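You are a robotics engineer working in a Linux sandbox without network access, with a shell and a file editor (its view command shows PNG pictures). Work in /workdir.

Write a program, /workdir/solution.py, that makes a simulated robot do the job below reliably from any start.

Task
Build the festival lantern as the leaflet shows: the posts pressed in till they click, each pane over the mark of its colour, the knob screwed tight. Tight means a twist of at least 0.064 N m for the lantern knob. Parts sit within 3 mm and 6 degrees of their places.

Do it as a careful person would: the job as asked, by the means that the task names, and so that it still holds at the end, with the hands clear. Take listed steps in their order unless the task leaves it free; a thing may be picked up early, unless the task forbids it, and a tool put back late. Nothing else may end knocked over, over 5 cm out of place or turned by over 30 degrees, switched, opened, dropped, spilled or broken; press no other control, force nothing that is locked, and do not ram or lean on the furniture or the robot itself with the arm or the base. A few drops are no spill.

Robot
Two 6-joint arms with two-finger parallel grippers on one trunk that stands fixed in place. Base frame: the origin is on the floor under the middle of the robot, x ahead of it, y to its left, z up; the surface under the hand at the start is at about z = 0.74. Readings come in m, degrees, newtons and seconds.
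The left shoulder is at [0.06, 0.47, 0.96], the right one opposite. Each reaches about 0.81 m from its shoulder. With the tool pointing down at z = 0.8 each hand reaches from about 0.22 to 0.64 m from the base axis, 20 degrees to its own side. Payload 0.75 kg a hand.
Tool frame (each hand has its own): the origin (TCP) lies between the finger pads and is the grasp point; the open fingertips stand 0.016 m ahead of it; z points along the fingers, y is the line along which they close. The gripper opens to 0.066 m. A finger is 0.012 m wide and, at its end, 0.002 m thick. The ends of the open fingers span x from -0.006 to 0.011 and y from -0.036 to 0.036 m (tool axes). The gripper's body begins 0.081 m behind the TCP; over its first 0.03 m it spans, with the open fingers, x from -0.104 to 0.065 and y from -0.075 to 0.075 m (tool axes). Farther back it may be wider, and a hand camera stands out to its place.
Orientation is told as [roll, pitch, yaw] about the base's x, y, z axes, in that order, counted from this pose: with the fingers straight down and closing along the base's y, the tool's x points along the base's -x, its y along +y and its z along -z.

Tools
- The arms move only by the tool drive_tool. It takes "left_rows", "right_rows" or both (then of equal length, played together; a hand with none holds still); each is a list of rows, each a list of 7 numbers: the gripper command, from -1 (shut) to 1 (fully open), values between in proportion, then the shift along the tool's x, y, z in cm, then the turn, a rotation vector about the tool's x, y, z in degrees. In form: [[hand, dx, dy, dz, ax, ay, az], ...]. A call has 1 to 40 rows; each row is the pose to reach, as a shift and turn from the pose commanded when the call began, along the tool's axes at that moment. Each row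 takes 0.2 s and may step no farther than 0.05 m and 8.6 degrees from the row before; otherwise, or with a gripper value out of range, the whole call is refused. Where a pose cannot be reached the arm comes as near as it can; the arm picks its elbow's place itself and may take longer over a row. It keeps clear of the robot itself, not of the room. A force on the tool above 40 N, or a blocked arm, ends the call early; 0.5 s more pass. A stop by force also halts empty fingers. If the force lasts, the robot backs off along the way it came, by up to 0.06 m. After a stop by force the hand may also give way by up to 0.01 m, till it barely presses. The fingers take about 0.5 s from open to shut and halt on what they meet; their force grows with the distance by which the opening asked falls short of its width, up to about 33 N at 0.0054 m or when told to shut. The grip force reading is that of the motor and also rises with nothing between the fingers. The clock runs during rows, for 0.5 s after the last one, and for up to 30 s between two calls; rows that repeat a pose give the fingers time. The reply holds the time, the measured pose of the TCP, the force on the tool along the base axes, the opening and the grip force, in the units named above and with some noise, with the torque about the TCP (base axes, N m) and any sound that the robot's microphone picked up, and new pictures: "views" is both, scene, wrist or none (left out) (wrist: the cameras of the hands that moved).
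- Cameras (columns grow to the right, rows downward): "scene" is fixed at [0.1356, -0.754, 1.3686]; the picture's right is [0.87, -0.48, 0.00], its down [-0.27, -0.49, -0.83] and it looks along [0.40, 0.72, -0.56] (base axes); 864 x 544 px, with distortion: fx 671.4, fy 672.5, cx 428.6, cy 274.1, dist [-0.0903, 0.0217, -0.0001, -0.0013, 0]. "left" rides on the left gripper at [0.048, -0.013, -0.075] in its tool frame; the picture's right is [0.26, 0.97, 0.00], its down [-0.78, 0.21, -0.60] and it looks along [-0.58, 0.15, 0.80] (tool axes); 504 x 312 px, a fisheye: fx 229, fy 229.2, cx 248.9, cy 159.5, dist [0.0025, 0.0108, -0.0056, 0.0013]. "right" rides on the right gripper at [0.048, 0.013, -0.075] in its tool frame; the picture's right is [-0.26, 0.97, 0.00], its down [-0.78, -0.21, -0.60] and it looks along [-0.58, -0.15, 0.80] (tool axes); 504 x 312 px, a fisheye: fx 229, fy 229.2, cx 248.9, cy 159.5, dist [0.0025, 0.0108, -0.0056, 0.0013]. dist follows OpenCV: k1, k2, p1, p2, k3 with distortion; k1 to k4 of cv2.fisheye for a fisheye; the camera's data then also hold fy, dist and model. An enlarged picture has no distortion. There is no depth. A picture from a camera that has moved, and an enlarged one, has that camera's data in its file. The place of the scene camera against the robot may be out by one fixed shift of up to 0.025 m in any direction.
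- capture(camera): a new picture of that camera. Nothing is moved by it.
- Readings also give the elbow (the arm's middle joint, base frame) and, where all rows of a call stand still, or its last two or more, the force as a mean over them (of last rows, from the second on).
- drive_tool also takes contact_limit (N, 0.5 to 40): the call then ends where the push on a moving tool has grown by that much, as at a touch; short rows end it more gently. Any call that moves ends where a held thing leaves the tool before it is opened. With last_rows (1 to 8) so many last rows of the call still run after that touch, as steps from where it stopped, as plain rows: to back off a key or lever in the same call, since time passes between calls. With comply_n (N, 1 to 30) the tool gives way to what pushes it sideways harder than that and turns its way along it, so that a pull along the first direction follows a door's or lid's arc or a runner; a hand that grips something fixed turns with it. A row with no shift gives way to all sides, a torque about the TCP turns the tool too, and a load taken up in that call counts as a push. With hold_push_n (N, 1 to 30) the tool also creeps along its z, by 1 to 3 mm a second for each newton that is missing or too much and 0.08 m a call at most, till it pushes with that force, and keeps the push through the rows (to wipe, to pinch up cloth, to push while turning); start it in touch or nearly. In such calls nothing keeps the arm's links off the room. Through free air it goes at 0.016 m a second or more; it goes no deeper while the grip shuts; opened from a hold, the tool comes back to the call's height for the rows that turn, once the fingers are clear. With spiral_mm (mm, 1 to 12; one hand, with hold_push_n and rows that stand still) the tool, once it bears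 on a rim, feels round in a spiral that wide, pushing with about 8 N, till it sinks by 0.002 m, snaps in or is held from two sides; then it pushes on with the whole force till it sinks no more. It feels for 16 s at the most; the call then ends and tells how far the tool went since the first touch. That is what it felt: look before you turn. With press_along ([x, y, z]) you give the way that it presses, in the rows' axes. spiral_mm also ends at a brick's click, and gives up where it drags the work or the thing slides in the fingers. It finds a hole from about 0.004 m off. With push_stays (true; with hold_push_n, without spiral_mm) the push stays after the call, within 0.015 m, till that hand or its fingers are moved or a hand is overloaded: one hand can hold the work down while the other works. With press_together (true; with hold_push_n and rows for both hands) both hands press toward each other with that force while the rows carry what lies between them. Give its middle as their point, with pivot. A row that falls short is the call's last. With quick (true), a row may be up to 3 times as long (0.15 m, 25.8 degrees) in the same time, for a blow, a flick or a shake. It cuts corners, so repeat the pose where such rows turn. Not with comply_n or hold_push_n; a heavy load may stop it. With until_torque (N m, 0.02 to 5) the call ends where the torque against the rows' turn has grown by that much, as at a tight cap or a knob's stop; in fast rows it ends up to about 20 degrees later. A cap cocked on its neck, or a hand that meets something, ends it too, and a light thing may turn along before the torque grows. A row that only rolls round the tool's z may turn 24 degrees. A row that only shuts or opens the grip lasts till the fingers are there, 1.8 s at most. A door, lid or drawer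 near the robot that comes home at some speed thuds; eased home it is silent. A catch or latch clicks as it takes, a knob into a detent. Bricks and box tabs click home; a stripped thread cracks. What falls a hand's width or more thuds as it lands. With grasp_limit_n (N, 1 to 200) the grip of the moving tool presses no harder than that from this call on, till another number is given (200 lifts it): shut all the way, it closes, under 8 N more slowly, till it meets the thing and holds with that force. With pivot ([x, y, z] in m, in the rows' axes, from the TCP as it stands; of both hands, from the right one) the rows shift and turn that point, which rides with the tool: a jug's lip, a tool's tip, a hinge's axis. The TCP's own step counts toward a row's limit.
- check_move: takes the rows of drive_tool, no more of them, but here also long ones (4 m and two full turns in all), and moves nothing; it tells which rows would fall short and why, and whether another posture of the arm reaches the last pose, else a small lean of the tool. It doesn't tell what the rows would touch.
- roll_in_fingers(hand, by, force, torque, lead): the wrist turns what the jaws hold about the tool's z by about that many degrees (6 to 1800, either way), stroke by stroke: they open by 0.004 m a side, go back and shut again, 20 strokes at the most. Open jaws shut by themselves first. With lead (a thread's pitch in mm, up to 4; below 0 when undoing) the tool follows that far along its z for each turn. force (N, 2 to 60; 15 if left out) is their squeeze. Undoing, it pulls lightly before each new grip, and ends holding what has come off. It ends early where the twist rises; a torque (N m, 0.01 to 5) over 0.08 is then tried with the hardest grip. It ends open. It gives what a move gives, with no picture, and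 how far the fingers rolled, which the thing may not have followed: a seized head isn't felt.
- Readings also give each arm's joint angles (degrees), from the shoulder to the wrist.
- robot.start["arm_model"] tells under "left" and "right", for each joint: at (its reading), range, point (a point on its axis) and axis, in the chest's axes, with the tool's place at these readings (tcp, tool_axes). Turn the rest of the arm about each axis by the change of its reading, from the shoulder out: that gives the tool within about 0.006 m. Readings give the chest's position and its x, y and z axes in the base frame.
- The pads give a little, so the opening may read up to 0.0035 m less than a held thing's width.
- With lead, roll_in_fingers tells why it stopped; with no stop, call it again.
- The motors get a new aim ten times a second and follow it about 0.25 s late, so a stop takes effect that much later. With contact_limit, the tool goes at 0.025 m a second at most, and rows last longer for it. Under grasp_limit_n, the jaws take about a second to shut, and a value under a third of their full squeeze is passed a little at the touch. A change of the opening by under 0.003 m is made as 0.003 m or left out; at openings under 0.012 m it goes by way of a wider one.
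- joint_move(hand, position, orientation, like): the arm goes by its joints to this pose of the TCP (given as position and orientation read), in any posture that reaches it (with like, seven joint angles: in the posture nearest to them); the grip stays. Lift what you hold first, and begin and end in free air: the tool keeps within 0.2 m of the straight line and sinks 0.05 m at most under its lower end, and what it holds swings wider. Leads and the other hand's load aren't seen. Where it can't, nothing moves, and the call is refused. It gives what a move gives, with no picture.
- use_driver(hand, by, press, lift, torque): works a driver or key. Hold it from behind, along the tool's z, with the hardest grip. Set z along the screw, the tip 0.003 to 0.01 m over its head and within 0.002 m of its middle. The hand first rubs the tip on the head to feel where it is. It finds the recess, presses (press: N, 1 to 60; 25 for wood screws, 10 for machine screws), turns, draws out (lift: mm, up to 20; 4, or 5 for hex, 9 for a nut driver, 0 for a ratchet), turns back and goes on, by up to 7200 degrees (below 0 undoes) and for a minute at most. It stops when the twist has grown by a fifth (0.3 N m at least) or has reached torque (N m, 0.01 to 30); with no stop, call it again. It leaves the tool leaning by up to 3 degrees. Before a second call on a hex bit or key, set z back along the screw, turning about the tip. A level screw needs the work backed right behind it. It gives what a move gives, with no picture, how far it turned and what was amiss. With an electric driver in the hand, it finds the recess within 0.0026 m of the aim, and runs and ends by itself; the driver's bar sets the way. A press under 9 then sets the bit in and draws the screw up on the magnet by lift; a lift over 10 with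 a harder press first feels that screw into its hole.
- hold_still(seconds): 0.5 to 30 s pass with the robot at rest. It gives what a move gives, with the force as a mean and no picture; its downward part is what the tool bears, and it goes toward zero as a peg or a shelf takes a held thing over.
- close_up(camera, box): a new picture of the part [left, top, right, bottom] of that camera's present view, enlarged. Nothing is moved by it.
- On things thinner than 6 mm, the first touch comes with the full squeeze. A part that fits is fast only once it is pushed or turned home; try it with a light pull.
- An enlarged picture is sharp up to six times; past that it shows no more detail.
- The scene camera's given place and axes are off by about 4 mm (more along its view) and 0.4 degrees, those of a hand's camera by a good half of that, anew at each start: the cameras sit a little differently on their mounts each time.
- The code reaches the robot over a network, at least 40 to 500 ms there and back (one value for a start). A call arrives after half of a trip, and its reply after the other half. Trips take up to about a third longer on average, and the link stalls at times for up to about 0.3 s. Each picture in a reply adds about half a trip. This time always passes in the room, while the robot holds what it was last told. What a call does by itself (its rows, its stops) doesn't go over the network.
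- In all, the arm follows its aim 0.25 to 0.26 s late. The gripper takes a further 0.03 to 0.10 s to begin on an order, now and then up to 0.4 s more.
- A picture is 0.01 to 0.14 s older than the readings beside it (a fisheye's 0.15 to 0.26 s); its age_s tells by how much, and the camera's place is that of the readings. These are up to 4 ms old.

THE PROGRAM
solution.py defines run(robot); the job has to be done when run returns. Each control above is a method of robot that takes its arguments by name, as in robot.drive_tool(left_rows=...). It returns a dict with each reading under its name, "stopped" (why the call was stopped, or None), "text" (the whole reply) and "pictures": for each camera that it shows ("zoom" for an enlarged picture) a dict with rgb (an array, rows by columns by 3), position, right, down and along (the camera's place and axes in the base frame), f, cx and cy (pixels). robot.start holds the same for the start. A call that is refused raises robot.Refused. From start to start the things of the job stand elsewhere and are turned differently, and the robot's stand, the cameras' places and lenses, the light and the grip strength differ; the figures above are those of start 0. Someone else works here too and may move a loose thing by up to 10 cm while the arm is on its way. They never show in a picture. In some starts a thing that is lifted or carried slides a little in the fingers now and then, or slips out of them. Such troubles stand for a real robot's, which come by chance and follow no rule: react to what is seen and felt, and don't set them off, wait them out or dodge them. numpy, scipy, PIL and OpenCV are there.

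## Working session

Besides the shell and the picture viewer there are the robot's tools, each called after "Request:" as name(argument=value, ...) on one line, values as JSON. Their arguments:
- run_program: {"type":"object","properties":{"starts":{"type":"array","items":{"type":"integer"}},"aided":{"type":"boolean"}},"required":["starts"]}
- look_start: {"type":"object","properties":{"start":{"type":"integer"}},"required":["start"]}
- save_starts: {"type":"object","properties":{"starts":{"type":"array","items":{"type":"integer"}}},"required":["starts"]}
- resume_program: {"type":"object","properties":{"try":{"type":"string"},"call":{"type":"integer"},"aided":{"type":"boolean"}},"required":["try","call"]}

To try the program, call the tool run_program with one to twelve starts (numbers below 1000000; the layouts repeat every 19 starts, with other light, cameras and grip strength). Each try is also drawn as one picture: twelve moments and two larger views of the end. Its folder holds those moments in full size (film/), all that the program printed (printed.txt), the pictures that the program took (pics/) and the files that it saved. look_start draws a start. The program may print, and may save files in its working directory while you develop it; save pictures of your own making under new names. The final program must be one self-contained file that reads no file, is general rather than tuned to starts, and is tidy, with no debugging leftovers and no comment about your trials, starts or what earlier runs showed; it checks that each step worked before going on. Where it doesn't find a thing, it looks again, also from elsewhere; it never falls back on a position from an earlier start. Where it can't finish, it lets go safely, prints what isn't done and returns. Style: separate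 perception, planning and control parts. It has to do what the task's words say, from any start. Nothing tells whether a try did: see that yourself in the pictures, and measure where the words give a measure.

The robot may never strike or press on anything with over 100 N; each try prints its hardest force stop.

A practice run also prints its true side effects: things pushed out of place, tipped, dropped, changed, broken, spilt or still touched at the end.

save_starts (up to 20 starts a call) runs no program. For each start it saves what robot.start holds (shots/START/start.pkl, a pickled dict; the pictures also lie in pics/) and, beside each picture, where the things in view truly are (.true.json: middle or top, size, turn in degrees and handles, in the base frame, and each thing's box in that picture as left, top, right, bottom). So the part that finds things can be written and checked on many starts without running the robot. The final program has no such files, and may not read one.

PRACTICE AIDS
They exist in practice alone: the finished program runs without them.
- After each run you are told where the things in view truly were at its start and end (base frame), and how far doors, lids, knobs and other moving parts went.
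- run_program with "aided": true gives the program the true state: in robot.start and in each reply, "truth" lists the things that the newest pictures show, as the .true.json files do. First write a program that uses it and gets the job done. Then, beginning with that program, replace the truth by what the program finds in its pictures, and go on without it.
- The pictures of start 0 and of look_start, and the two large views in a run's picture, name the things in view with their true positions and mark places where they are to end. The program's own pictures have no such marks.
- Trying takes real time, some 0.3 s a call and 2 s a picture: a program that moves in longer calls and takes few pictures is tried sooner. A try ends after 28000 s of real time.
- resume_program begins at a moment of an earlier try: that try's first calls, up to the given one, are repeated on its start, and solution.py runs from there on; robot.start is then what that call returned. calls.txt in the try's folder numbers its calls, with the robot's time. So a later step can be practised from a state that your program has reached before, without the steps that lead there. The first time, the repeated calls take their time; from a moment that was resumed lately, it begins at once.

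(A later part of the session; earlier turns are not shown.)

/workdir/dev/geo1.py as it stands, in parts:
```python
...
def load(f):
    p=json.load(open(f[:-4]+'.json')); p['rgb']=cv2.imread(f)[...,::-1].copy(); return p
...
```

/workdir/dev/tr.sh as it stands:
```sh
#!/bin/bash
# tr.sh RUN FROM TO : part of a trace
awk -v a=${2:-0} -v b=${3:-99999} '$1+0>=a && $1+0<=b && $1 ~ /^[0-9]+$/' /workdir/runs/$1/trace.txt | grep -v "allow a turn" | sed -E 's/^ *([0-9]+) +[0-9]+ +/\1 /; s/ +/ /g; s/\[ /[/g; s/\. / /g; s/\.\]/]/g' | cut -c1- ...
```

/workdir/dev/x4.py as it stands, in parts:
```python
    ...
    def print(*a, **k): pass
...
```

Request:
run_program(starts=[145,146,147,148,149,150,151,152,153,154,155,156], aided=true)

```text
start 145: the program ran to its end; ended at 1431 s after 731 calls; force stops 0; side effects: none; picture: runs/030_start145/film.png
truly, at the start (base frame, m): lantern base middle [0.454, -0.102, 0.751], turned -122.0 degrees; electric candle middle [0.678, -0.467, 0.769], turned 171.0 degrees; pink lantern pane middle [0.512, 0.212, 0.796], turned -90.0 degrees; orange lantern pane middle [0.374, 0.213, 0.796], turned -90.0 degrees; teal lantern pane middle [0.558, 0.212, 0.796], turned -90.0 degrees; pink lantern pane middle [0.604, 0.212, 0.796], turned -90.0 degrees; orange lantern pane middle [0.466, 0.213, 0.796], turned -90.0 degrees; teal lantern pane middle [0.42, 0.213, 0.796], turned -90.0 degrees; lantern crown ring middle [0.412, -0.39, 0.757], turned -90.0 degrees; lantern dome middle [0.548, -0.39, 0.776], turned -90.0 degrees; lantern post middle [0.373, 0.093, 0.81], turned -90.0 degrees; lantern post middle [0.419, 0.093, 0.81], turned -90.0 degrees; lantern post middle [0.465, 0.093, 0.81], turned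 -90.0 degrees; lantern post middle [0.511, 0.092, 0.81], turned -90.0 degrees; lantern post middle [0.557, 0.092, 0.81], turned -90.0 degrees; lantern post middle [0.603, 0.092, 0.81], turned -90.0 degrees
truly, at the end (base frame, m): lantern base middle [0.342, -0.039, 0.751], turned 26.0 degrees; pink lantern pane middle [0.312, -0.084, 0.814], turned 145.0 degrees; orange lantern pane middle [0.364, -0.088, 0.814], turned 26.0 degrees; teal lantern pane middle [0.288, -0.036, 0.814], turned -95.0 degrees; pink lantern pane middle [0.372, 0.006, 0.814], turned -35.0 degrees; orange lantern pane middle [0.319, 0.01, 0.814], turned -155.0 degrees; teal lantern pane middle [0.395, -0.044, 0.814], turned 86.0 degrees; lantern crown ring middle [0.341, -0.039, 0.873], turned -34.0 degrees; lantern dome middle [0.339, -0.04, 0.904], turned -161.0 degrees; lantern post middle [0.29, -0.004, 0.813], turned 88.0 degrees; lantern post middle [0.397, -0.012, 0.813], turned 26.0 degrees; lantern post middle [0.286, -0.066, 0.813], turned 27.0 degrees; lantern post middle [0.393, -0.074, 0.813], turned 84.0 degrees; lantern post middle [0.337, -0.101, 0.813], turned 25.0 degrees; lantern knob middle [0.339, -0.04, 0.938], turned 143.0 degrees; blue roof tray middle [0.465, -0.39, 0.746], turned -90.0 degrees
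The lantern is built and its knob is tight.
left to do 0 []
real 3328 s pics 166 cpu 153

start 146: the program ran to its end; ended at 1130 s after 695 calls; force stops 0; side effects: none; picture: runs/030_start146/film.png
truly, at the start (base frame, m): lantern base middle [0.363, -0.008, 0.751], turned 40.0 degrees; electric candle middle [0.583, -0.184, 0.769], turned -52.0 degrees; pink lantern pane middle [0.463, 0.306, 0.796], turned -88.0 degrees; orange lantern pane middle [0.326, 0.3, 0.796], turned -88.0 degrees; teal lantern pane middle [0.509, 0.307, 0.796], turned -88.0 degrees; pink lantern pane middle [0.555, 0.309, 0.796], turned -88.0 degrees; orange lantern pane middle [0.417, 0.304, 0.796], turned -88.0 degrees; teal lantern pane middle [0.372, 0.302, 0.796], turned -88.0 degrees; lantern crown ring middle [0.362, -0.29, 0.757], turned -90.0 degrees; lantern dome middle [0.506, -0.304, 0.776], turned 168.0 degrees; lantern post middle [0.33, 0.18, 0.81], turned -88.0 degrees; lantern post middle [0.376, 0.182, 0.81], turned -88.0 degrees; lantern post middle [0.422, 0.184, 0.81], turned -88.0 degrees; lantern post middle [0.468, 0.186, 0.81], turned -88.0 degrees; lantern post middle [0.514, 0.187, 0.81], turned -88.0 degrees; lantern post middle [0.56, 0.189, 0.81], turned -88.0 degrees
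truly, at the end (base frame, m): lantern base middle [0.318, -0.011, 0.751], turned -155.0 degrees; pink lantern pane middle [0.286, -0.054, 0.814], turned 145.0 degrees; orange lantern pane middle [0.339, -0.06, 0.814], turned 25.0 degrees; teal lantern pane middle [0.264, -0.005, 0.814], turned -96.0 degrees; pink lantern pane middle [0.349, 0.033, 0.814], turned -35.0 degrees; orange lantern pane middle [0.295, 0.038, 0.814], turned -156.0 degrees; teal lantern pane middle [0.371, -0.016, 0.814], turned 85.0 degrees; lantern crown ring middle [0.317, -0.011, 0.873], turned -35.0 degrees; lantern dome middle [0.317, -0.012, 0.904], turned 83.0 degrees; lantern post middle [0.324, 0.051, 0.813], turned 25.0 degrees; lantern post middle [0.267, 0.025, 0.813], turned 25.0 degrees; lantern post middle [0.374, 0.015, 0.813], turned 23.0 degrees; lantern post middle [0.261, -0.036, 0.813], turned 24.0 degrees; lantern post middle [0.368, -0.047, 0.813], turned 24.0 degrees; lantern post middle [0.312, -0.072, 0.813], turned 85.0 degrees; lantern knob middle [0.317, -0.012, 0.938], turned -105.0 degrees
The lantern is built and its knob is tight.
left to do 0 []
real 2779 s pics 166 cpu 145

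start 147: the program ran to its end; ended at 1236 s after 693 calls; force stops 0; side effects: none; picture: runs/030_start147/film.png
truly, at the start (base frame, m): lantern base middle [0.425, -0.002, 0.751], turned 30.0 degrees; electric candle middle [0.686, -0.346, 0.769], turned 154.0 degrees; pink lantern pane middle [0.462, 0.315, 0.796], turned -99.0 degrees; orange lantern pane middle [0.325, 0.336, 0.796], turned -99.0 degrees; teal lantern pane middle [0.507, 0.308, 0.796], turned -99.0 degrees; pink lantern pane middle [0.553, 0.301, 0.796], turned -99.0 degrees; orange lantern pane middle [0.416, 0.322, 0.796], turned -99.0 degrees; teal lantern pane middle [0.371, 0.329, 0.796], turned -99.0 degrees; lantern crown ring middle [0.362, -0.29, 0.757], turned -90.0 degrees; lantern dome middle [0.498, -0.29, 0.776], turned -90.0 degrees; lantern post middle [0.308, 0.217, 0.81], turned -99.0 degrees; lantern post middle [0.353, 0.21, 0.81], turned -99.0 degrees; lantern post middle [0.398, 0.203, 0.81], turned -99.0 degrees; lantern post middle [0.444, 0.196, 0.81], turned -99.0 degrees; lantern post middle [0.489, 0.189, 0.81], turned -99.0 degrees; lantern post middle [0.535, 0.183, 0.81], turned -99.0 degrees
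truly, at the end (base frame, m): lantern base middle [0.309, -0.013, 0.751], turned -156.0 degrees; pink lantern pane middle [0.278, -0.056, 0.814], turned 144.0 degrees; orange lantern pane middle [0.33, -0.062, 0.814], turned -156.0 degrees; teal lantern pane middle [0.255, -0.007, 0.814], turned -96.0 degrees; pink lantern pane middle [0.34, 0.031, 0.814], turned -36.0 degrees; orange lantern pane middle [0.287, 0.037, 0.814], turned 24.0 degrees; teal lantern pane middle [0.362, -0.018, 0.814], turned 85.0 degrees; lantern crown ring middle [0.309, -0.013, 0.873], turned -96.0 degrees; lantern dome middle [0.308, -0.015, 0.904], turned -84.0 degrees; lantern post middle [0.259, 0.024, 0.813], turned 24.0 degrees; lantern post middle [0.315, 0.049, 0.813], turned 25.0 degrees; lantern post middle [0.252, -0.038, 0.813], turned 24.0 degrees; lantern post middle [0.366, 0.013, 0.813], turned 23.0 degrees; lantern post middle [0.302, -0.074, 0.813], turned 23.0 degrees; lantern post middle [0.359, -0.049, 0.813], turned 23.0 degrees; lantern knob middle [0.308, -0.015, 0.938], turned 168.0 degrees
The lantern is built and its knob is tight.
left to do 0 []
real 3002 s pics 166 cpu 155

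start 148: the program ran to its end; ended at 1265 s after 667 calls; force stops 0; side effects: none; picture: runs/030_start148/film.png
truly, at the start (base frame, m): lantern base middle [0.446, 0.049, 0.751], turned 176.0 degrees; electric candle middle [0.58, -0.139, 0.769], turned -96.0 degrees; pink lantern pane middle [0.48, 0.385, 0.796], turned -98.0 degrees; orange lantern pane middle [0.343, 0.404, 0.796], turned -98.0 degrees; teal lantern pane middle [0.525, 0.379, 0.796], turned -98.0 degrees; pink lantern pane middle [0.571, 0.373, 0.796], turned -98.0 degrees; orange lantern pane middle [0.434, 0.391, 0.796], turned -98.0 degrees; teal lantern pane middle [0.389, 0.398, 0.796], turned -98.0 degrees; lantern crown ring middle [0.362, -0.24, 0.757], turned -90.0 degrees; lantern dome middle [0.498, -0.24, 0.776], turned -90.0 degrees; lantern post middle [0.327, 0.285, 0.81], turned -98.0 degrees; lantern post middle [0.373, 0.279, 0.81], turned -98.0 degrees; lantern post middle [0.418, 0.273, 0.81], turned -98.0 degrees; lantern post middle [0.464, 0.266, 0.81], turned -98.0 degrees; lantern post middle [0.51, 0.26, 0.81], turned -98.0 degrees; lantern post middle [0.555, 0.254, 0.81], turned -98.0 degrees
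truly, at the end (base frame, m): lantern base middle [0.322, -0.016, 0.751], turned 24.0 degrees; pink lantern pane middle [0.291, -0.061, 0.814], turned 144.0 degrees; orange lantern pane middle [0.344, -0.066, 0.814], turned 25.0 degrees; teal lantern pane middle [0.269, -0.011, 0.814], turned -96.0 degrees; pink lantern pane middle [0.353, 0.028, 0.814], turned -36.0 degrees; orange lantern pane middle [0.299, 0.033, 0.814], turned 24.0 degrees; teal lantern pane middle [0.375, -0.022, 0.814], turned 85.0 degrees; lantern crown ring middle [0.322, -0.017, 0.873], turned 24.0 degrees; lantern dome middle [0.322, -0.019, 0.904], turned -71.0 degrees; lantern post middle [0.272, 0.02, 0.813], turned 24.0 degrees; lantern post middle [0.328, 0.045, 0.813], turned 24.0 degrees; lantern post middle [0.265, -0.042, 0.813], turned 25.0 degrees; lantern post middle [0.378, 0.009, 0.813], turned 24.0 degrees; lantern post middle [0.316, -0.078, 0.813], turned 25.0 degrees; lantern post middle [0.372, -0.053, 0.813], turned 26.0 degrees; lantern knob middle [0.322, -0.019, 0.938], turned 48.0 degrees
The lantern is built and its knob is tight.
left to do 0 []
real 3087 s pics 155 cpu 152

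start 149: the program ran to its end; ended at 1165 s after 687 calls; force stops 0; side effects: none; picture: runs/030_start149/film.png
truly, at the start (base frame, m): lantern base middle [0.274, -0.092, 0.751], turned 178.0 degrees; electric candle middle [0.484, -0.224, 0.769], turned -169.0 degrees; pink lantern pane middle [0.37, 0.288, 0.796], turned -95.0 degrees; orange lantern pane middle [0.232, 0.3, 0.796], turned -95.0 degrees; teal lantern pane middle [0.416, 0.284, 0.796], turned -95.0 degrees; pink lantern pane middle [0.461, 0.28, 0.796], turned -95.0 degrees; orange lantern pane middle [0.324, 0.292, 0.796], turned -95.0 degrees; teal lantern pane middle [0.278, 0.296, 0.796], turned -95.0 degrees; lantern crown ring middle [0.262, -0.34, 0.757], turned -90.0 degrees; lantern dome middle [0.333, -0.512, 0.772], turned 87.0 degrees; lantern post middle [0.222, 0.181, 0.81], turned -95.0 degrees; lantern post middle [0.268, 0.177, 0.81], turned -95.0 degrees; lantern post middle [0.314, 0.173, 0.81], turned -95.0 degrees; lantern post middle [0.359, 0.169, 0.81], turned -95.0 degrees; lantern post middle [0.405, 0.165, 0.81], turned -95.0 degrees; lantern post middle [0.451, 0.161, 0.81], turned -95.0 degrees
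truly, at the end (base frame, m): lantern base middle [0.294, -0.027, 0.751], turned 20.0 degrees; electric candle middle [0.294, -0.028, 0.783], turned 31.0 degrees; pink lantern pane middle [0.259, -0.069, 0.814], turned 139.0 degrees; orange lantern pane middle [0.312, -0.078, 0.814], turned -161.0 degrees; teal lantern pane middle [0.241, -0.018, 0.814], turned -100.0 degrees; pink lantern pane middle [0.328, 0.014, 0.814], turned -40.0 degrees; orange lantern pane middle [0.275, 0.023, 0.814], turned 20.0 degrees; teal lantern pane middle [0.347, -0.037, 0.814], turned 80.0 degrees; lantern crown ring middle [0.293, -0.028, 0.873], turned -100.0 degrees; lantern dome middle [0.293, -0.03, 0.904], turned 136.0 degrees; lantern post middle [0.247, 0.013, 0.813], turned 20.0 degrees; lantern post middle [0.305, 0.033, 0.813], turned 19.0 degrees; lantern post middle [0.235, -0.048, 0.813], turned 19.0 degrees; lantern post middle [0.352, -0.007, 0.813], turned 20.0 degrees; lantern post middle [0.283, -0.088, 0.813], turned 20.0 degrees; lantern post middle [0.341, -0.068, 0.813], turned 80.0 degrees
The lantern is built and its knob is tight.
left to do 0 []
real 2903 s pics 162 cpu 147

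start 150: the program ran to its end; ended at 1167 s after 664 calls; force stops 0; side effects: none; picture: runs/030_start150/film.png
truly, at the start (base frame, m): lantern base middle [0.355, -0.099, 0.751], turned 87.0 degrees; electric candle middle [0.397, -0.257, 0.773], turned -108.0 degrees; pink lantern pane middle [0.361, 0.26, 0.796], turned -95.0 degrees; orange lantern pane middle [0.224, 0.271, 0.796], turned -95.0 degrees; teal lantern pane middle [0.407, 0.256, 0.796], turned -95.0 degrees; pink lantern pane middle [0.453, 0.253, 0.796], turned -95.0 degrees; orange lantern pane middle [0.316, 0.264, 0.796], turned -95.0 degrees; teal lantern pane middle [0.27, 0.268, 0.796], turned -95.0 degrees; lantern crown ring middle [0.262, -0.34, 0.757], turned -90.0 degrees; lantern dome middle [0.41, -0.365, 0.777], turned 117.0 degrees; lantern post middle [0.214, 0.152, 0.81], turned -95.0 degrees; lantern post middle [0.26, 0.148, 0.81], turned -95.0 degrees; lantern post middle [0.306, 0.144, 0.81], turned -95.0 degrees; lantern post middle [0.352, 0.141, 0.81], turned -95.0 degrees; lantern post middle [0.397, 0.137, 0.81], turned -95.0 degrees; lantern post middle [0.443, 0.133, 0.81], turned -95.0 degrees
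truly, at the end (base frame, m): lantern base middle [0.319, -0.022, 0.751], turned -157.0 degrees; pink lantern pane middle [0.286, -0.065, 0.814], turned 142.0 degrees; orange lantern pane middle [0.339, -0.072, 0.814], turned 23.0 degrees; teal lantern pane middle [0.266, -0.016, 0.814], turned -97.0 degrees; pink lantern pane middle [0.351, 0.021, 0.814], turned -37.0 degrees; orange lantern pane middle [0.298, 0.027, 0.814], turned 23.0 degrees; teal lantern pane middle [0.372, -0.029, 0.814], turned 83.0 degrees; lantern crown ring middle [0.319, -0.023, 0.873], turned -97.0 degrees; lantern dome middle [0.319, -0.024, 0.904], turned 132.0 degrees; lantern post middle [0.327, 0.039, 0.813], turned 23.0 degrees; lantern post middle [0.269, 0.015, 0.813], turned 22.0 degrees; lantern post middle [0.376, 0.001, 0.813], turned 23.0 degrees; lantern post middle [0.261, -0.046, 0.813], turned 23.0 degrees; lantern post middle [0.368, -0.06, 0.813], turned 24.0 degrees; lantern post middle [0.311, -0.084, 0.813], turned 84.0 degrees; lantern knob middle [0.319, -0.024, 0.938], turned -103.0 degrees
The lantern is built and its knob is tight.
left to do 0 []
real 2934 s pics 158 cpu 162

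start 151: the program ran to its end; ended at 598 s after 344 calls; force stops 0; side effects: none; picture: runs/030_start151/film.png
truly, at the start (base frame, m): lantern base middle [0.366, -0.164, 0.751], turned -58.0 degrees; electric candle middle [0.58, -0.4, 0.769], turned 96.0 degrees; pink lantern pane middle [0.388, 0.165, 0.796], turned -90.0 degrees; orange lantern pane middle [0.25, 0.165, 0.796], turned -90.0 degrees; teal lantern pane middle [0.434, 0.165, 0.796], turned -90.0 degrees; pink lantern pane middle [0.48, 0.165, 0.796], turned -90.0 degrees; orange lantern pane middle [0.342, 0.165, 0.796], turned -90.0 degrees; teal lantern pane middle [0.296, 0.165, 0.796], turned -90.0 degrees; lantern crown ring middle [0.312, -0.44, 0.757], turned -90.0 degrees; lantern dome middle [0.448, -0.44, 0.776], turned -90.0 degrees; lantern post middle [0.25, 0.045, 0.81], turned -90.0 degrees; lantern post middle [0.296, 0.045, 0.81], turned -90.0 degrees; lantern post middle [0.342, 0.045, 0.81], turned -90.0 degrees; lantern post middle [0.388, 0.045, 0.81], turned -90.0 degrees; lantern post middle [0.434, 0.045, 0.81], turned -90.0 degrees; lantern post middle [0.48, 0.045, 0.81], turned -90.0 degrees
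truly, at the end (base frame, m): lantern base middle [0.287, -0.095, 0.751], turned 19.0 degrees; electric candle middle [0.288, -0.094, 0.783], turned 154.0 degrees; pink lantern pane middle [0.389, 0.165, 0.796], turned -90.0 degrees; orange lantern pane middle [0.251, 0.162, 0.796], turned -90.0 degrees; teal lantern pane middle [0.435, 0.165, 0.796], turned -90.0 degrees; pink lantern pane middle [0.481, 0.165, 0.796], turned -90.0 degrees; orange lantern pane middle [0.343, 0.165, 0.796], turned -90.0 degrees; teal lantern pane middle [0.297, 0.165, 0.796], turned -90.0 degrees; lantern crown ring middle [0.312, -0.44, 0.757], turned -90.0 degrees; lantern dome middle [0.448, -0.44, 0.776], turned -90.0 degrees; lantern post middle [0.334, -0.135, 0.813], turned 140.0 degrees; lantern post middle [0.275, -0.156, 0.813], turned -161.0 degrees; lantern post middle [0.346, -0.075, 0.813], turned -101.0 degrees; lantern post middle [0.229, -0.115, 0.813], turned -160.0 degrees; lantern post middle [0.299, -0.034, 0.813], turned -161.0 degrees; lantern post middle [0.241, -0.054, 0.813], turned -102.0 degrees
Stopped at a pane: the seat of the pane is out of reach.
Not done: a pane, a pane, a pane, a pane, a pane, a pane, the ring, the dome, the knob, screwing the knob tight, clearing the hands
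left to do 11 ['335:the seat of the pane is out of reach']
real 1252 s pics 86 cpu 77

start 152: the program ran to its end; ended at 1433 s after 672 calls; force stops 0; side effects: none; picture: runs/030_start152/film.png
truly, at the start (base frame, m): lantern base middle [0.466, 0.047, 0.751], turned -140.0 degrees; electric candle middle [0.555, -0.152, 0.773], turned -90.0 degrees; pink lantern pane middle [0.514, 0.369, 0.796], turned -92.0 degrees; orange lantern pane middle [0.376, 0.373, 0.796], turned -92.0 degrees; teal lantern pane middle [0.56, 0.367, 0.796], turned -92.0 degrees; pink lantern pane middle [0.606, 0.366, 0.796], turned -92.0 degrees; orange lantern pane middle [0.468, 0.37, 0.796], turned -92.0 degrees; teal lantern pane middle [0.422, 0.371, 0.796], turned -92.0 degrees; lantern crown ring middle [0.412, -0.24, 0.757], turned -90.0 degrees; lantern dome middle [0.556, -0.291, 0.776], turned 67.0 degrees; lantern post middle [0.373, 0.253, 0.81], turned -92.0 degrees; lantern post middle [0.419, 0.251, 0.81], turned -92.0 degrees; lantern post middle [0.465, 0.25, 0.81], turned -92.0 degrees; lantern post middle [0.511, 0.249, 0.81], turned -92.0 degrees; lantern post middle [0.557, 0.248, 0.81], turned -92.0 degrees; lantern post middle [0.603, 0.246, 0.81], turned -92.0 degrees
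truly, at the end (base frame, m): lantern base middle [0.342, -0.026, 0.751], turned 25.0 degrees; pink lantern pane middle [0.311, -0.07, 0.814], turned 145.0 degrees; orange lantern pane middle [0.365, -0.074, 0.814], turned 26.0 degrees; teal lantern pane middle [0.289, -0.021, 0.814], turned -95.0 degrees; orange lantern pane middle [0.319, 0.023, 0.814], turned -155.0 degrees; teal lantern pane middle [0.395, -0.031, 0.814], turned 86.0 degrees; lantern crown ring middle [0.342, -0.026, 0.873], turned -95.0 degrees; lantern dome middle [0.341, -0.028, 0.904], turned 64.0 degrees; lantern post middle [0.347, 0.036, 0.813], turned 25.0 degrees; lantern post middle [0.291, 0.01, 0.813], turned 26.0 degrees; lantern post middle [0.398, 0.001, 0.813], turned 25.0 degrees; lantern post middle [0.286, -0.052, 0.813], turned 25.0 degrees; lantern post middle [0.393, -0.061, 0.813], turned 25.0 degrees; lantern post middle [0.337, -0.087, 0.813], turned 24.0 degrees; lantern knob middle [0.341, -0.028, 0.938], turned -96.0 degrees; blue post tray middle [0.49, 0.324, 0.753], turned -92.0 degrees
The lantern is built and its knob is tight.
left to do 0 []
real 3312 s pics 160 cpu 153

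start 153: the program ran to its end; ended at 1258 s after 677 calls; force stops 0; side effects: none; picture: runs/030_start153/film.png
truly, at the start (base frame, m): lantern base middle [0.367, 0.059, 0.751], turned 34.0 degrees; electric candle middle [0.48, -0.152, 0.773], turned 18.0 degrees; pink lantern pane middle [0.398, 0.374, 0.796], turned -84.0 degrees; orange lantern pane middle [0.261, 0.36, 0.796], turned -84.0 degrees; teal lantern pane middle [0.444, 0.378, 0.796], turned -84.0 degrees; pink lantern pane middle [0.49, 0.383, 0.796], turned -84.0 degrees; orange lantern pane middle [0.352, 0.369, 0.796], turned -84.0 degrees; teal lantern pane middle [0.307, 0.364, 0.796], turned -84.0 degrees; lantern crown ring middle [0.312, -0.24, 0.757], turned -90.0 degrees; lantern dome middle [0.457, -0.282, 0.777], turned 27.0 degrees; lantern post middle [0.273, 0.241, 0.81], turned -84.0 degrees; lantern post middle [0.318, 0.245, 0.81], turned -84.0 degrees; lantern post middle [0.364, 0.25, 0.81], turned -84.0 degrees; lantern post middle [0.41, 0.254, 0.81], turned -84.0 degrees; lantern post middle [0.456, 0.259, 0.81], turned -84.0 degrees; lantern post middle [0.501, 0.263, 0.81], turned -84.0 degrees
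truly, at the end (base frame, m): lantern base middle [0.315, -0.014, 0.751], turned -157.0 degrees; pink lantern pane middle [0.283, -0.056, 0.814], turned 143.0 degrees; orange lantern pane middle [0.337, -0.063, 0.814], turned 23.0 degrees; teal lantern pane middle [0.262, -0.008, 0.814], turned -97.0 degrees; pink lantern pane middle [0.347, 0.03, 0.814], turned -37.0 degrees; orange lantern pane middle [0.294, 0.035, 0.814], turned 23.0 degrees; teal lantern pane middle [0.369, -0.02, 0.814], turned 84.0 degrees; lantern crown ring middle [0.315, -0.015, 0.873], turned -37.0 degrees; lantern dome middle [0.315, -0.016, 0.904], turned -67.0 degrees; lantern post middle [0.266, 0.023, 0.813], turned 23.0 degrees; lantern post middle [0.323, 0.047, 0.813], turned 24.0 degrees; lantern post middle [0.258, -0.038, 0.813], turned 22.0 degrees; lantern post middle [0.372, 0.01, 0.813], turned 23.0 degrees; lantern post middle [0.365, -0.051, 0.813], turned 22.0 degrees; lantern post middle [0.308, -0.076, 0.813], turned 83.0 degrees; lantern knob middle [0.315, -0.016, 0.938], turned -143.0 degrees
The lantern is built and its knob is tight.
left to do 0 []
real 3082 s pics 161 cpu 151

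start 154: the program ran to its end; ended at 346 s after 165 calls; force stops 0; side effects: lantern base is still touched; picture: runs/030_start154/film.png
truly, at the start (base frame, m): lantern base middle [0.372, -0.033, 0.751], turned -175.0 degrees; electric candle middle [0.586, -0.356, 0.769], turned -114.0 degrees; pink lantern pane middle [0.401, 0.279, 0.796], turned -85.0 degrees; orange lantern pane middle [0.263, 0.266, 0.796], turned -85.0 degrees; teal lantern pane middle [0.446, 0.284, 0.796], turned -85.0 degrees; pink lantern pane middle [0.492, 0.288, 0.796], turned -85.0 degrees; orange lantern pane middle [0.355, 0.275, 0.796], turned -85.0 degrees; teal lantern pane middle [0.309, 0.271, 0.796], turned -85.0 degrees; lantern crown ring middle [0.312, -0.34, 0.757], turned -90.0 degrees; lantern dome middle [0.448, -0.34, 0.776], turned -90.0 degrees; lantern post middle [0.274, 0.147, 0.81], turned -85.0 degrees; lantern post middle [0.32, 0.151, 0.81], turned -85.0 degrees; lantern post middle [0.366, 0.156, 0.81], turned -85.0 degrees; lantern post middle [0.412, 0.16, 0.81], turned -85.0 degrees; lantern post middle [0.458, 0.164, 0.81], turned -85.0 degrees; lantern post middle [0.503, 0.169, 0.81], turned -85.0 degrees
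truly, at the end (base frame, m): lantern base middle [0.208, -0.036, 0.808], turned 140.0 degrees; electric candle middle [0.585, -0.419, 0.769], turned -118.0 degrees; pink lantern pane middle [0.401, 0.279, 0.796], turned -85.0 degrees; orange lantern pane middle [0.263, 0.266, 0.796], turned -85.0 degrees; teal lantern pane middle [0.446, 0.284, 0.796], turned -85.0 degrees; pink lantern pane middle [0.492, 0.288, 0.796], turned -85.0 degrees; orange lantern pane middle [0.355, 0.275, 0.796], turned -85.0 degrees; teal lantern pane middle [0.309, 0.271, 0.796], turned -85.0 degrees; lantern crown ring middle [0.312, -0.34, 0.757], turned -90.0 degrees; lantern dome middle [0.448, -0.34, 0.776], turned -90.0 degrees; lantern post middle [0.274, 0.147, 0.81], turned -85.0 degrees; lantern post middle [0.32, 0.151, 0.81], turned -85.0 degrees; lantern post middle [0.366, 0.156, 0.81], turned -85.0 degrees; lantern post middle [0.412, 0.16, 0.81], turned -85.0 degrees; lantern post middle [0.458, 0.164, 0.81], turned -85.0 degrees; lantern post middle [0.503, 0.169, 0.81], turned -85.0 degrees
Stopped at the candle: cannot find the base.
Not done: the candle, a post, pressing a post in, a post, pressing a post in, a post, pressing a post in, a post, pressing a post in, a post, pressing a post in, a post, pressing a post in, a pane, a pane, a pane, a pane, a pane, a pane, the ring, the dome, the knob, screwing the knob tight, clearing the hands
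left to do 24 ['71:the candle is not where it was', '105:the lantern is not where it was', '156:cannot find the base']
real 851 s pics 74 cpu 101

start 155: the program ran to its end; ended at 1296 s after 741 calls; force stops 0; side effects: none; picture: runs/030_start155/film.png
truly, at the start (base frame, m): lantern base middle [0.363, 0.005, 0.751], turned 29.0 degrees; electric candle middle [0.669, -0.266, 0.769], turned 64.0 degrees; pink lantern pane middle [0.459, 0.331, 0.796], turned -94.0 degrees; orange lantern pane middle [0.321, 0.34, 0.796], turned -94.0 degrees; teal lantern pane middle [0.504, 0.328, 0.796], turned -94.0 degrees; pink lantern pane middle [0.55, 0.325, 0.796], turned -94.0 degrees; orange lantern pane middle [0.413, 0.334, 0.796], turned -94.0 degrees; teal lantern pane middle [0.367, 0.337, 0.796], turned -94.0 degrees; lantern crown ring middle [0.362, -0.29, 0.757], turned -90.0 degrees; lantern dome middle [0.498, -0.29, 0.776], turned -90.0 degrees; lantern post middle [0.313, 0.22, 0.81], turned -94.0 degrees; lantern post middle [0.359, 0.217, 0.81], turned -94.0 degrees; lantern post middle [0.405, 0.214, 0.81], turned -94.0 degrees; lantern post middle [0.451, 0.211, 0.81], turned -94.0 degrees; lantern post middle [0.497, 0.208, 0.81], turned -94.0 degrees; lantern post middle [0.543, 0.206, 0.81], turned -94.0 degrees
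truly, at the end (base frame, m): lantern base middle [0.331, -0.014, 0.751], turned -156.0 degrees; electric candle middle [0.331, -0.015, 0.783], turned -74.0 degrees; pink lantern pane middle [0.299, -0.057, 0.814], turned 143.0 degrees; orange lantern pane middle [0.353, -0.063, 0.814], turned -156.0 degrees; teal lantern pane middle [0.278, -0.008, 0.814], turned -97.0 degrees; pink lantern pane middle [0.363, 0.029, 0.814], turned -37.0 degrees; orange lantern pane middle [0.31, 0.036, 0.814], turned 24.0 degrees; teal lantern pane middle [0.385, -0.02, 0.814], turned 85.0 degrees; lantern crown ring middle [0.331, -0.015, 0.873], turned -36.0 degrees; lantern dome middle [0.331, -0.016, 0.904], turned -56.0 degrees; lantern post middle [0.281, 0.023, 0.813], turned 23.0 degrees; lantern post middle [0.338, 0.047, 0.813], turned 24.0 degrees; lantern post middle [0.274, -0.039, 0.813], turned 24.0 degrees; lantern post middle [0.388, 0.01, 0.813], turned 22.0 degrees; lantern post middle [0.324, -0.076, 0.813], turned 24.0 degrees; lantern post middle [0.381, -0.051, 0.813], turned 22.0 degrees
The lantern is built and its knob is tight.
left to do 0 ['589:stopped in row 7 (right hand): the held thing left the tool; the commanded pose is now the measured one']
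real 3131 s pics 173 cpu 159

start 156: the program ran to its end; ended at 1196 s after 694 calls; force stops 0; side effects: none; picture: runs/030_start156/film.png
truly, at the start (base frame, m): lantern base middle [0.314, 0.054, 0.751], turned -107.0 degrees; electric candle middle [0.535, -0.259, 0.769], turned 61.0 degrees; pink lantern pane middle [0.364, 0.379, 0.796], turned -94.0 degrees; orange lantern pane middle [0.226, 0.39, 0.796], turned -94.0 degrees; teal lantern pane middle [0.41, 0.376, 0.796], turned -94.0 degrees; pink lantern pane middle [0.456, 0.372, 0.796], turned -94.0 degrees; orange lantern pane middle [0.318, 0.383, 0.796], turned -94.0 degrees; teal lantern pane middle [0.272, 0.386, 0.796], turned -94.0 degrees; lantern crown ring middle [0.262, -0.24, 0.757], turned -90.0 degrees; lantern dome middle [0.398, -0.24, 0.776], turned -90.0 degrees; lantern post middle [0.217, 0.27, 0.81], turned -94.0 degrees; lantern post middle [0.263, 0.266, 0.81], turned -94.0 degrees; lantern post middle [0.309, 0.263, 0.81], turned -94.0 degrees; lantern post middle [0.355, 0.259, 0.81], turned -94.0 degrees; lantern post middle [0.401, 0.256, 0.81], turned -94.0 degrees; lantern post middle [0.447, 0.252, 0.81], turned -94.0 degrees
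truly, at the end (base frame, m): lantern base middle [0.297, -0.004, 0.751], turned 22.0 degrees; pink lantern pane middle [0.264, -0.047, 0.814], turned 143.0 degrees; orange lantern pane middle [0.316, -0.055, 0.814], turned 22.0 degrees; teal lantern pane middle [0.243, 0.004, 0.814], turned -98.0 degrees; pink lantern pane middle [0.33, 0.037, 0.814], turned -38.0 degrees; orange lantern pane middle [0.276, 0.045, 0.814], turned 22.0 degrees; teal lantern pane middle [0.35, -0.013, 0.814], turned 81.0 degrees; lantern crown ring middle [0.297, -0.004, 0.873], turned -98.0 degrees; lantern post middle [0.306, 0.057, 0.813], turned 22.0 degrees; lantern post middle [0.248, 0.034, 0.813], turned 23.0 degrees; lantern post middle [0.354, 0.018, 0.813], turned 25.0 degrees; lantern post middle [0.239, -0.027, 0.813], turned 20.0 degrees; lantern post middle [0.345, -0.043, 0.813], turned 22.0 degrees; lantern post middle [0.288, -0.066, 0.813], turned 21.0 degrees; lantern knob middle [0.355, -0.431, 0.75], turned -169.0 degrees; teal t-shirt middle [0.561, -0.502, 0.772], its own corners (two of the hem, then the upper outer ends) [[0.565, -0.581, 0.741], [0.557, -0.509, 0.741], [0.659, -0.453, 0.741], [0.484, -0.557, 0.741]], the middle of its top edge [0.583, -0.418, 0.745], 20% lying open
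Stopped at the knob: cannot find the knob.
Not done: the knob, screwing the knob tight, clearing the hands
left to do 3 ['72:the candle is not where it was', '604:stopped in row 7 (right hand): the held thing left the tool; the commanded pose is now the measured one', '619:the knob is not where it was', '688:cannot find the knob']
real 2664 s pics 198 cpu 163
```

```bash
cd /workdir
W=150 dev/tr.sh 030_start154 66 165 | grep -v "creep\|settle" | head -110
```

```text
67 move_fingers op 66.0 f 0
68 > find_hauled_lantern right 1.0000
69 fit#46 base pic 69 share 0.93 n 219 [0.5 -0.4 -0.4 -0.1 0 -0.6] at [314 -15.2 763.5]
69 CKPT drawing the base near
69 > set_candle
69 > mount right candle
69 > take right candle
69 > grasp right candle 0.0620 0.0470
70 go [589.2 -358.9 838.2] [11 36 83 3 45 -11]
71 fit#47 candle pic 71 share 0.09 n 8 [1.2 -0.9 0.6 -0 0.2 0 ] at [591.3 -356.9 741.9]
71 RAISE Upset the candle is not where it was
71 > take_stock
73 go [263.4 -108.4 953.5] [61 7 102 0 60 -1]
74 fit#48 base pic 74 share 0.93 n 271 [-0.5 0 0.5 0.1 0 0.1] at [313.4 -15.1 764 ]
74 > find_part right candle
74 > search right
75 go [483.8 -378.5 1044.6] [12 15 75 0 90 -1]
76 > recognise right tray
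76 < recognise False
76 > recognise right candle
76 fit#49 candle pic 76 share 0.75 n 64 [3.2 -3.6 1.2 0.1 0.3 -0 ] at [582.2 -420.6 741.2]
76 fit#50 candle pic 76 share 0.38 n 37 [1.6 -4.1 -0.3 0.2 0.1 -0 ] at [787.6 -199.1 739.7]
76 fit#51 candle pic 76 share 0.37 n 33 [-0.8 -1 -0.1 -0.2 0 -0 ] at [596.2 -427 739.9]
77 fit#52 candle pic 77 share 0.89 n 76 [-0.7 0.7 3 0.3 0 -0 ] at [581.5 -419.9 744.3]
77 < recognise True
78 go [244.4 -333.4 1042.4] [36 -25 119 0 86 -1]
79 > recognise right tray
79 fit#53 tray pic 79 share 0.92 n 115 [-0.8 0.6 2.7 0 -0.5 -0.3] at [365.2 -341.4 742.7]
79 fit#54 tray pic 79 share 0.69 n 57 [-0.4 0.9 2.2 0.1 -0 -0.3] at [293.6 -341.1 742.2]
80 fit#55 tray pic 80 share 0.93 n 111 [0 1.2 0.4 -0.1 -0.4 0 ] at [365.3 -340.2 743.1]
80 < recognise True
80 > set_candle
80 > mount right candle
80 > take right candle
80 > grasp right candle 0.0620 0.0470
81 go [581 -422 838.4] [6 33 88 -1 44 6]
82 fit#56 candle pic 82 share 0.90 n 79 [0.2 -0.4 0.8 -0 -0.3 -0 ] at [581.7 -420.3 745.1]
87 sink [0.3 1.7 2.3] F [-0.2 -0.3 0 ]
88 move_fingers op 36.2 f 33
89 > put_in right candle
89 > line_up right candle
90 fit#57 candle pic 90 share 0.83 n 62 [0.4 -0.9 -0.4 -0.1 -0.2 0.3] at [580.6 -419.1 769 ]
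91 go [310.3 -13.5 840.3] [60 33 89 3 44 -7]
92 fit#58 base pic 92 share 0.96 n 180 [0 0.1 -0.4 -0.1 -0.1 -0 ] at [313.5 -15 763.6]
93 fit#59 candle pic 93 share 0.88 n 66 [-0.2 -0.2 0.8 -0.1 -0 0.4] at [310.3 -13.4 796.4]
95 > lower right candle
95 > enter right candle
98 sink [1.4 0.8 2.7] F [1 -0.4 4.6]
98 < enter True
100 bear_down 3 at [314.2 -13.7 805.7] F [-0.4 -0.5 7.5] op 36.2
101 press clicks 0 calls 2
101 height 5.2
101 < lower False
101 height 5.2
102 > line_up right candle
103 fit#60 candle pic 103 share 0.78 n 58 [-1 -1.2 -4.4 2.7 -0.7 -0.4] at [311.2 -18.5 777 ]
104 go [314.6 -13.3 837.6] [60 35 84 1 49 -6]
105 fit#61 base pic 105 share 0.14 n 24 [-3.4 1.1 -0.5 -0 0 0.4] at [310.1 -13.9 763.1]
105 RAISE Upset the lantern is not where it was
105 > take_stock
107 go [262.9 -105.3 952 ] [61 7 102 0 60 -1]
108 fit#62 base pic 108 share 0.06 n 4 [0.7 0.8 0.1 0 -0 -0.3] at [314.2 -14.2 763.7]
108 > search right
109 go [259 -109.8 1042.2] [61 11 81 0 89 -1]
110 > recognise right base
110 fit#63 base pic 110 share 0.11 n 21 [-0.8 2.2 -0.5 0 0 0.8] at [410.2 -135.8 761.5]
110 fit#64 base pic 110 share 0.07 n 18 [0.9 -1.3 0.1 -0 0 -0.1] at [420.9 -157.3 762.1]
110 < recognise False
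111 go [244.7 -330.6 1040.8] [36 -25 119 0 86 -1]
112 > recognise right base
112 fit#65 base pic 112 share 0.17 n 31 [0.9 0.4 0.2 -0 0 -0.5] at [495.9 -512.6 762.2]
112 fit#66 base pic 112 share 0.12 n 19 [0.6 4.4 1 0 0 -1 ] at [240.6 -211.6 763 ]
112 fit#67 base pic 112 share 0.16 n 23 [-1.4 1.6 -0.5 0 0 -0.9] at [370.6 -415.4 761.5]
112 < recognise False
113 go [426.1 -253.9 1042 ] [30 13 77 0 90 -1]
114 > recognise right base
114 fit#68 base pic 114 share 0.15 n 37 [1.4 -1.6 1 -0 0 0.9] at [622.4 -460.6 763 ]
114 fit#69 base pic 114 share 0.11 n 31 [0.1 0.2 0.1 -0 -0 -0.1] at [603.1 -467.8 762.1]
114 < recognise False
115 go [394.6 -478.2 1037.9] [-2 -5 100 0 85 -1]
116 > recognise right base
116 fit#70 base pic 116 share 0.22 n 25 [-2.1 1 -0.8 0 0 0.2] at [564.9 -554 761.2]
116 fit#71 base pic 116 share 0.21 n 18 [-2.4 -2.1 -0.7 -0 0 0.1] at [567.6 -578.1 761.3]
116 fit#72 base pic 116 share 0.05 n 6 [-0.4 -0.9 -0.1 -0 0 0.1] at [452.6 -384.9 761.9]
116 < recognise False
117 go [311.8 -136.4 1043.5] [52 12 79 0 89 -1]
118 > recognise right base
118 fit#73 base pic 118 share 0.08 n 16 [-0.3 2.9 0 -0 -0 -2.8] at [269.7 -21.1 762 ]
118 fit#74 base pic 118 share 0.10 n 21 [-0.1 1.9 0.5 0 0 -0.8] at [260.9 -4.1 762.5]
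118 fit#75 base pic 118 share 0.10 n 19 [-3.5 1.1 -0.9 0 0 -0.1] at [455.5 -187.9 761.1]
118 < recognise False
119 go [197.7 -515.8 1040.3] [-19 -41 129 0 92 -1]
120 > recognise right base
120 fit#76 base pic 120 share 0.08 n 11 [0.7 0.6 0.4 0 -0 0.2] at [294.7 -440.4 762.4]
120 fit#77 base pic 120 share 0.09 n 15 [-0.8 0.3 -0.1 0 0 0 ] at [197.2 -674.7 761.9]
120 fit#78 base pic 120 share 0.10 n 16 [-0.1 -0.2 -0.2 -0 0 -0.3] at [308.9 -426.2 761.8]
120 < recognise False
121 go [341.3 -92.7 976.2] [53 24 74 0 82 -58]
122 > recognise right base
122 < recognise False
123 go [327 -350.4 974.6] [24 -10 119 0 72 -63]
124 > recognise right base
124 < recognise False
125 go [504.1 -280.3 976.2] [23 26 70 0 84 -58]
126 > recognise right base
126 fit#79 base pic 126 share 0.06 n 8 [0.4 0.5 0.1 0 0 0.3] at [435.4 -233.5 762.1]
126 fit#80 base pic 126 share 0.11 n 20 [-2.1 2.1 0.7 0 0 -2.1] at [417.9 -216.9 762.7]
126 < recognise False
127 go [447.1 -541.7 970.6] [-11 8 97 0 75 -60]
128 > recognise right base
```

View /workdir/runs/030_start154/film.png

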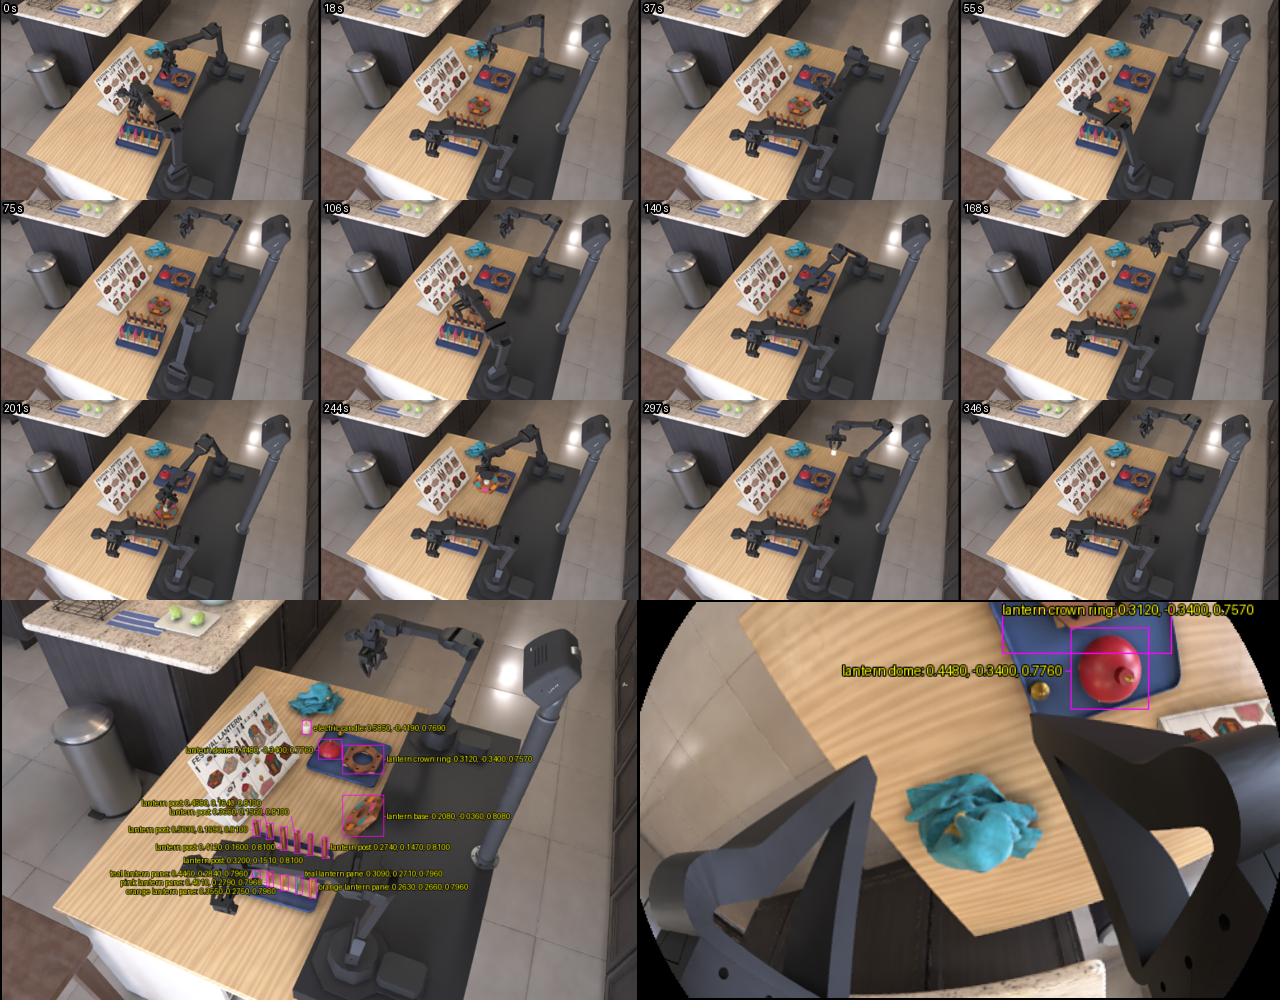

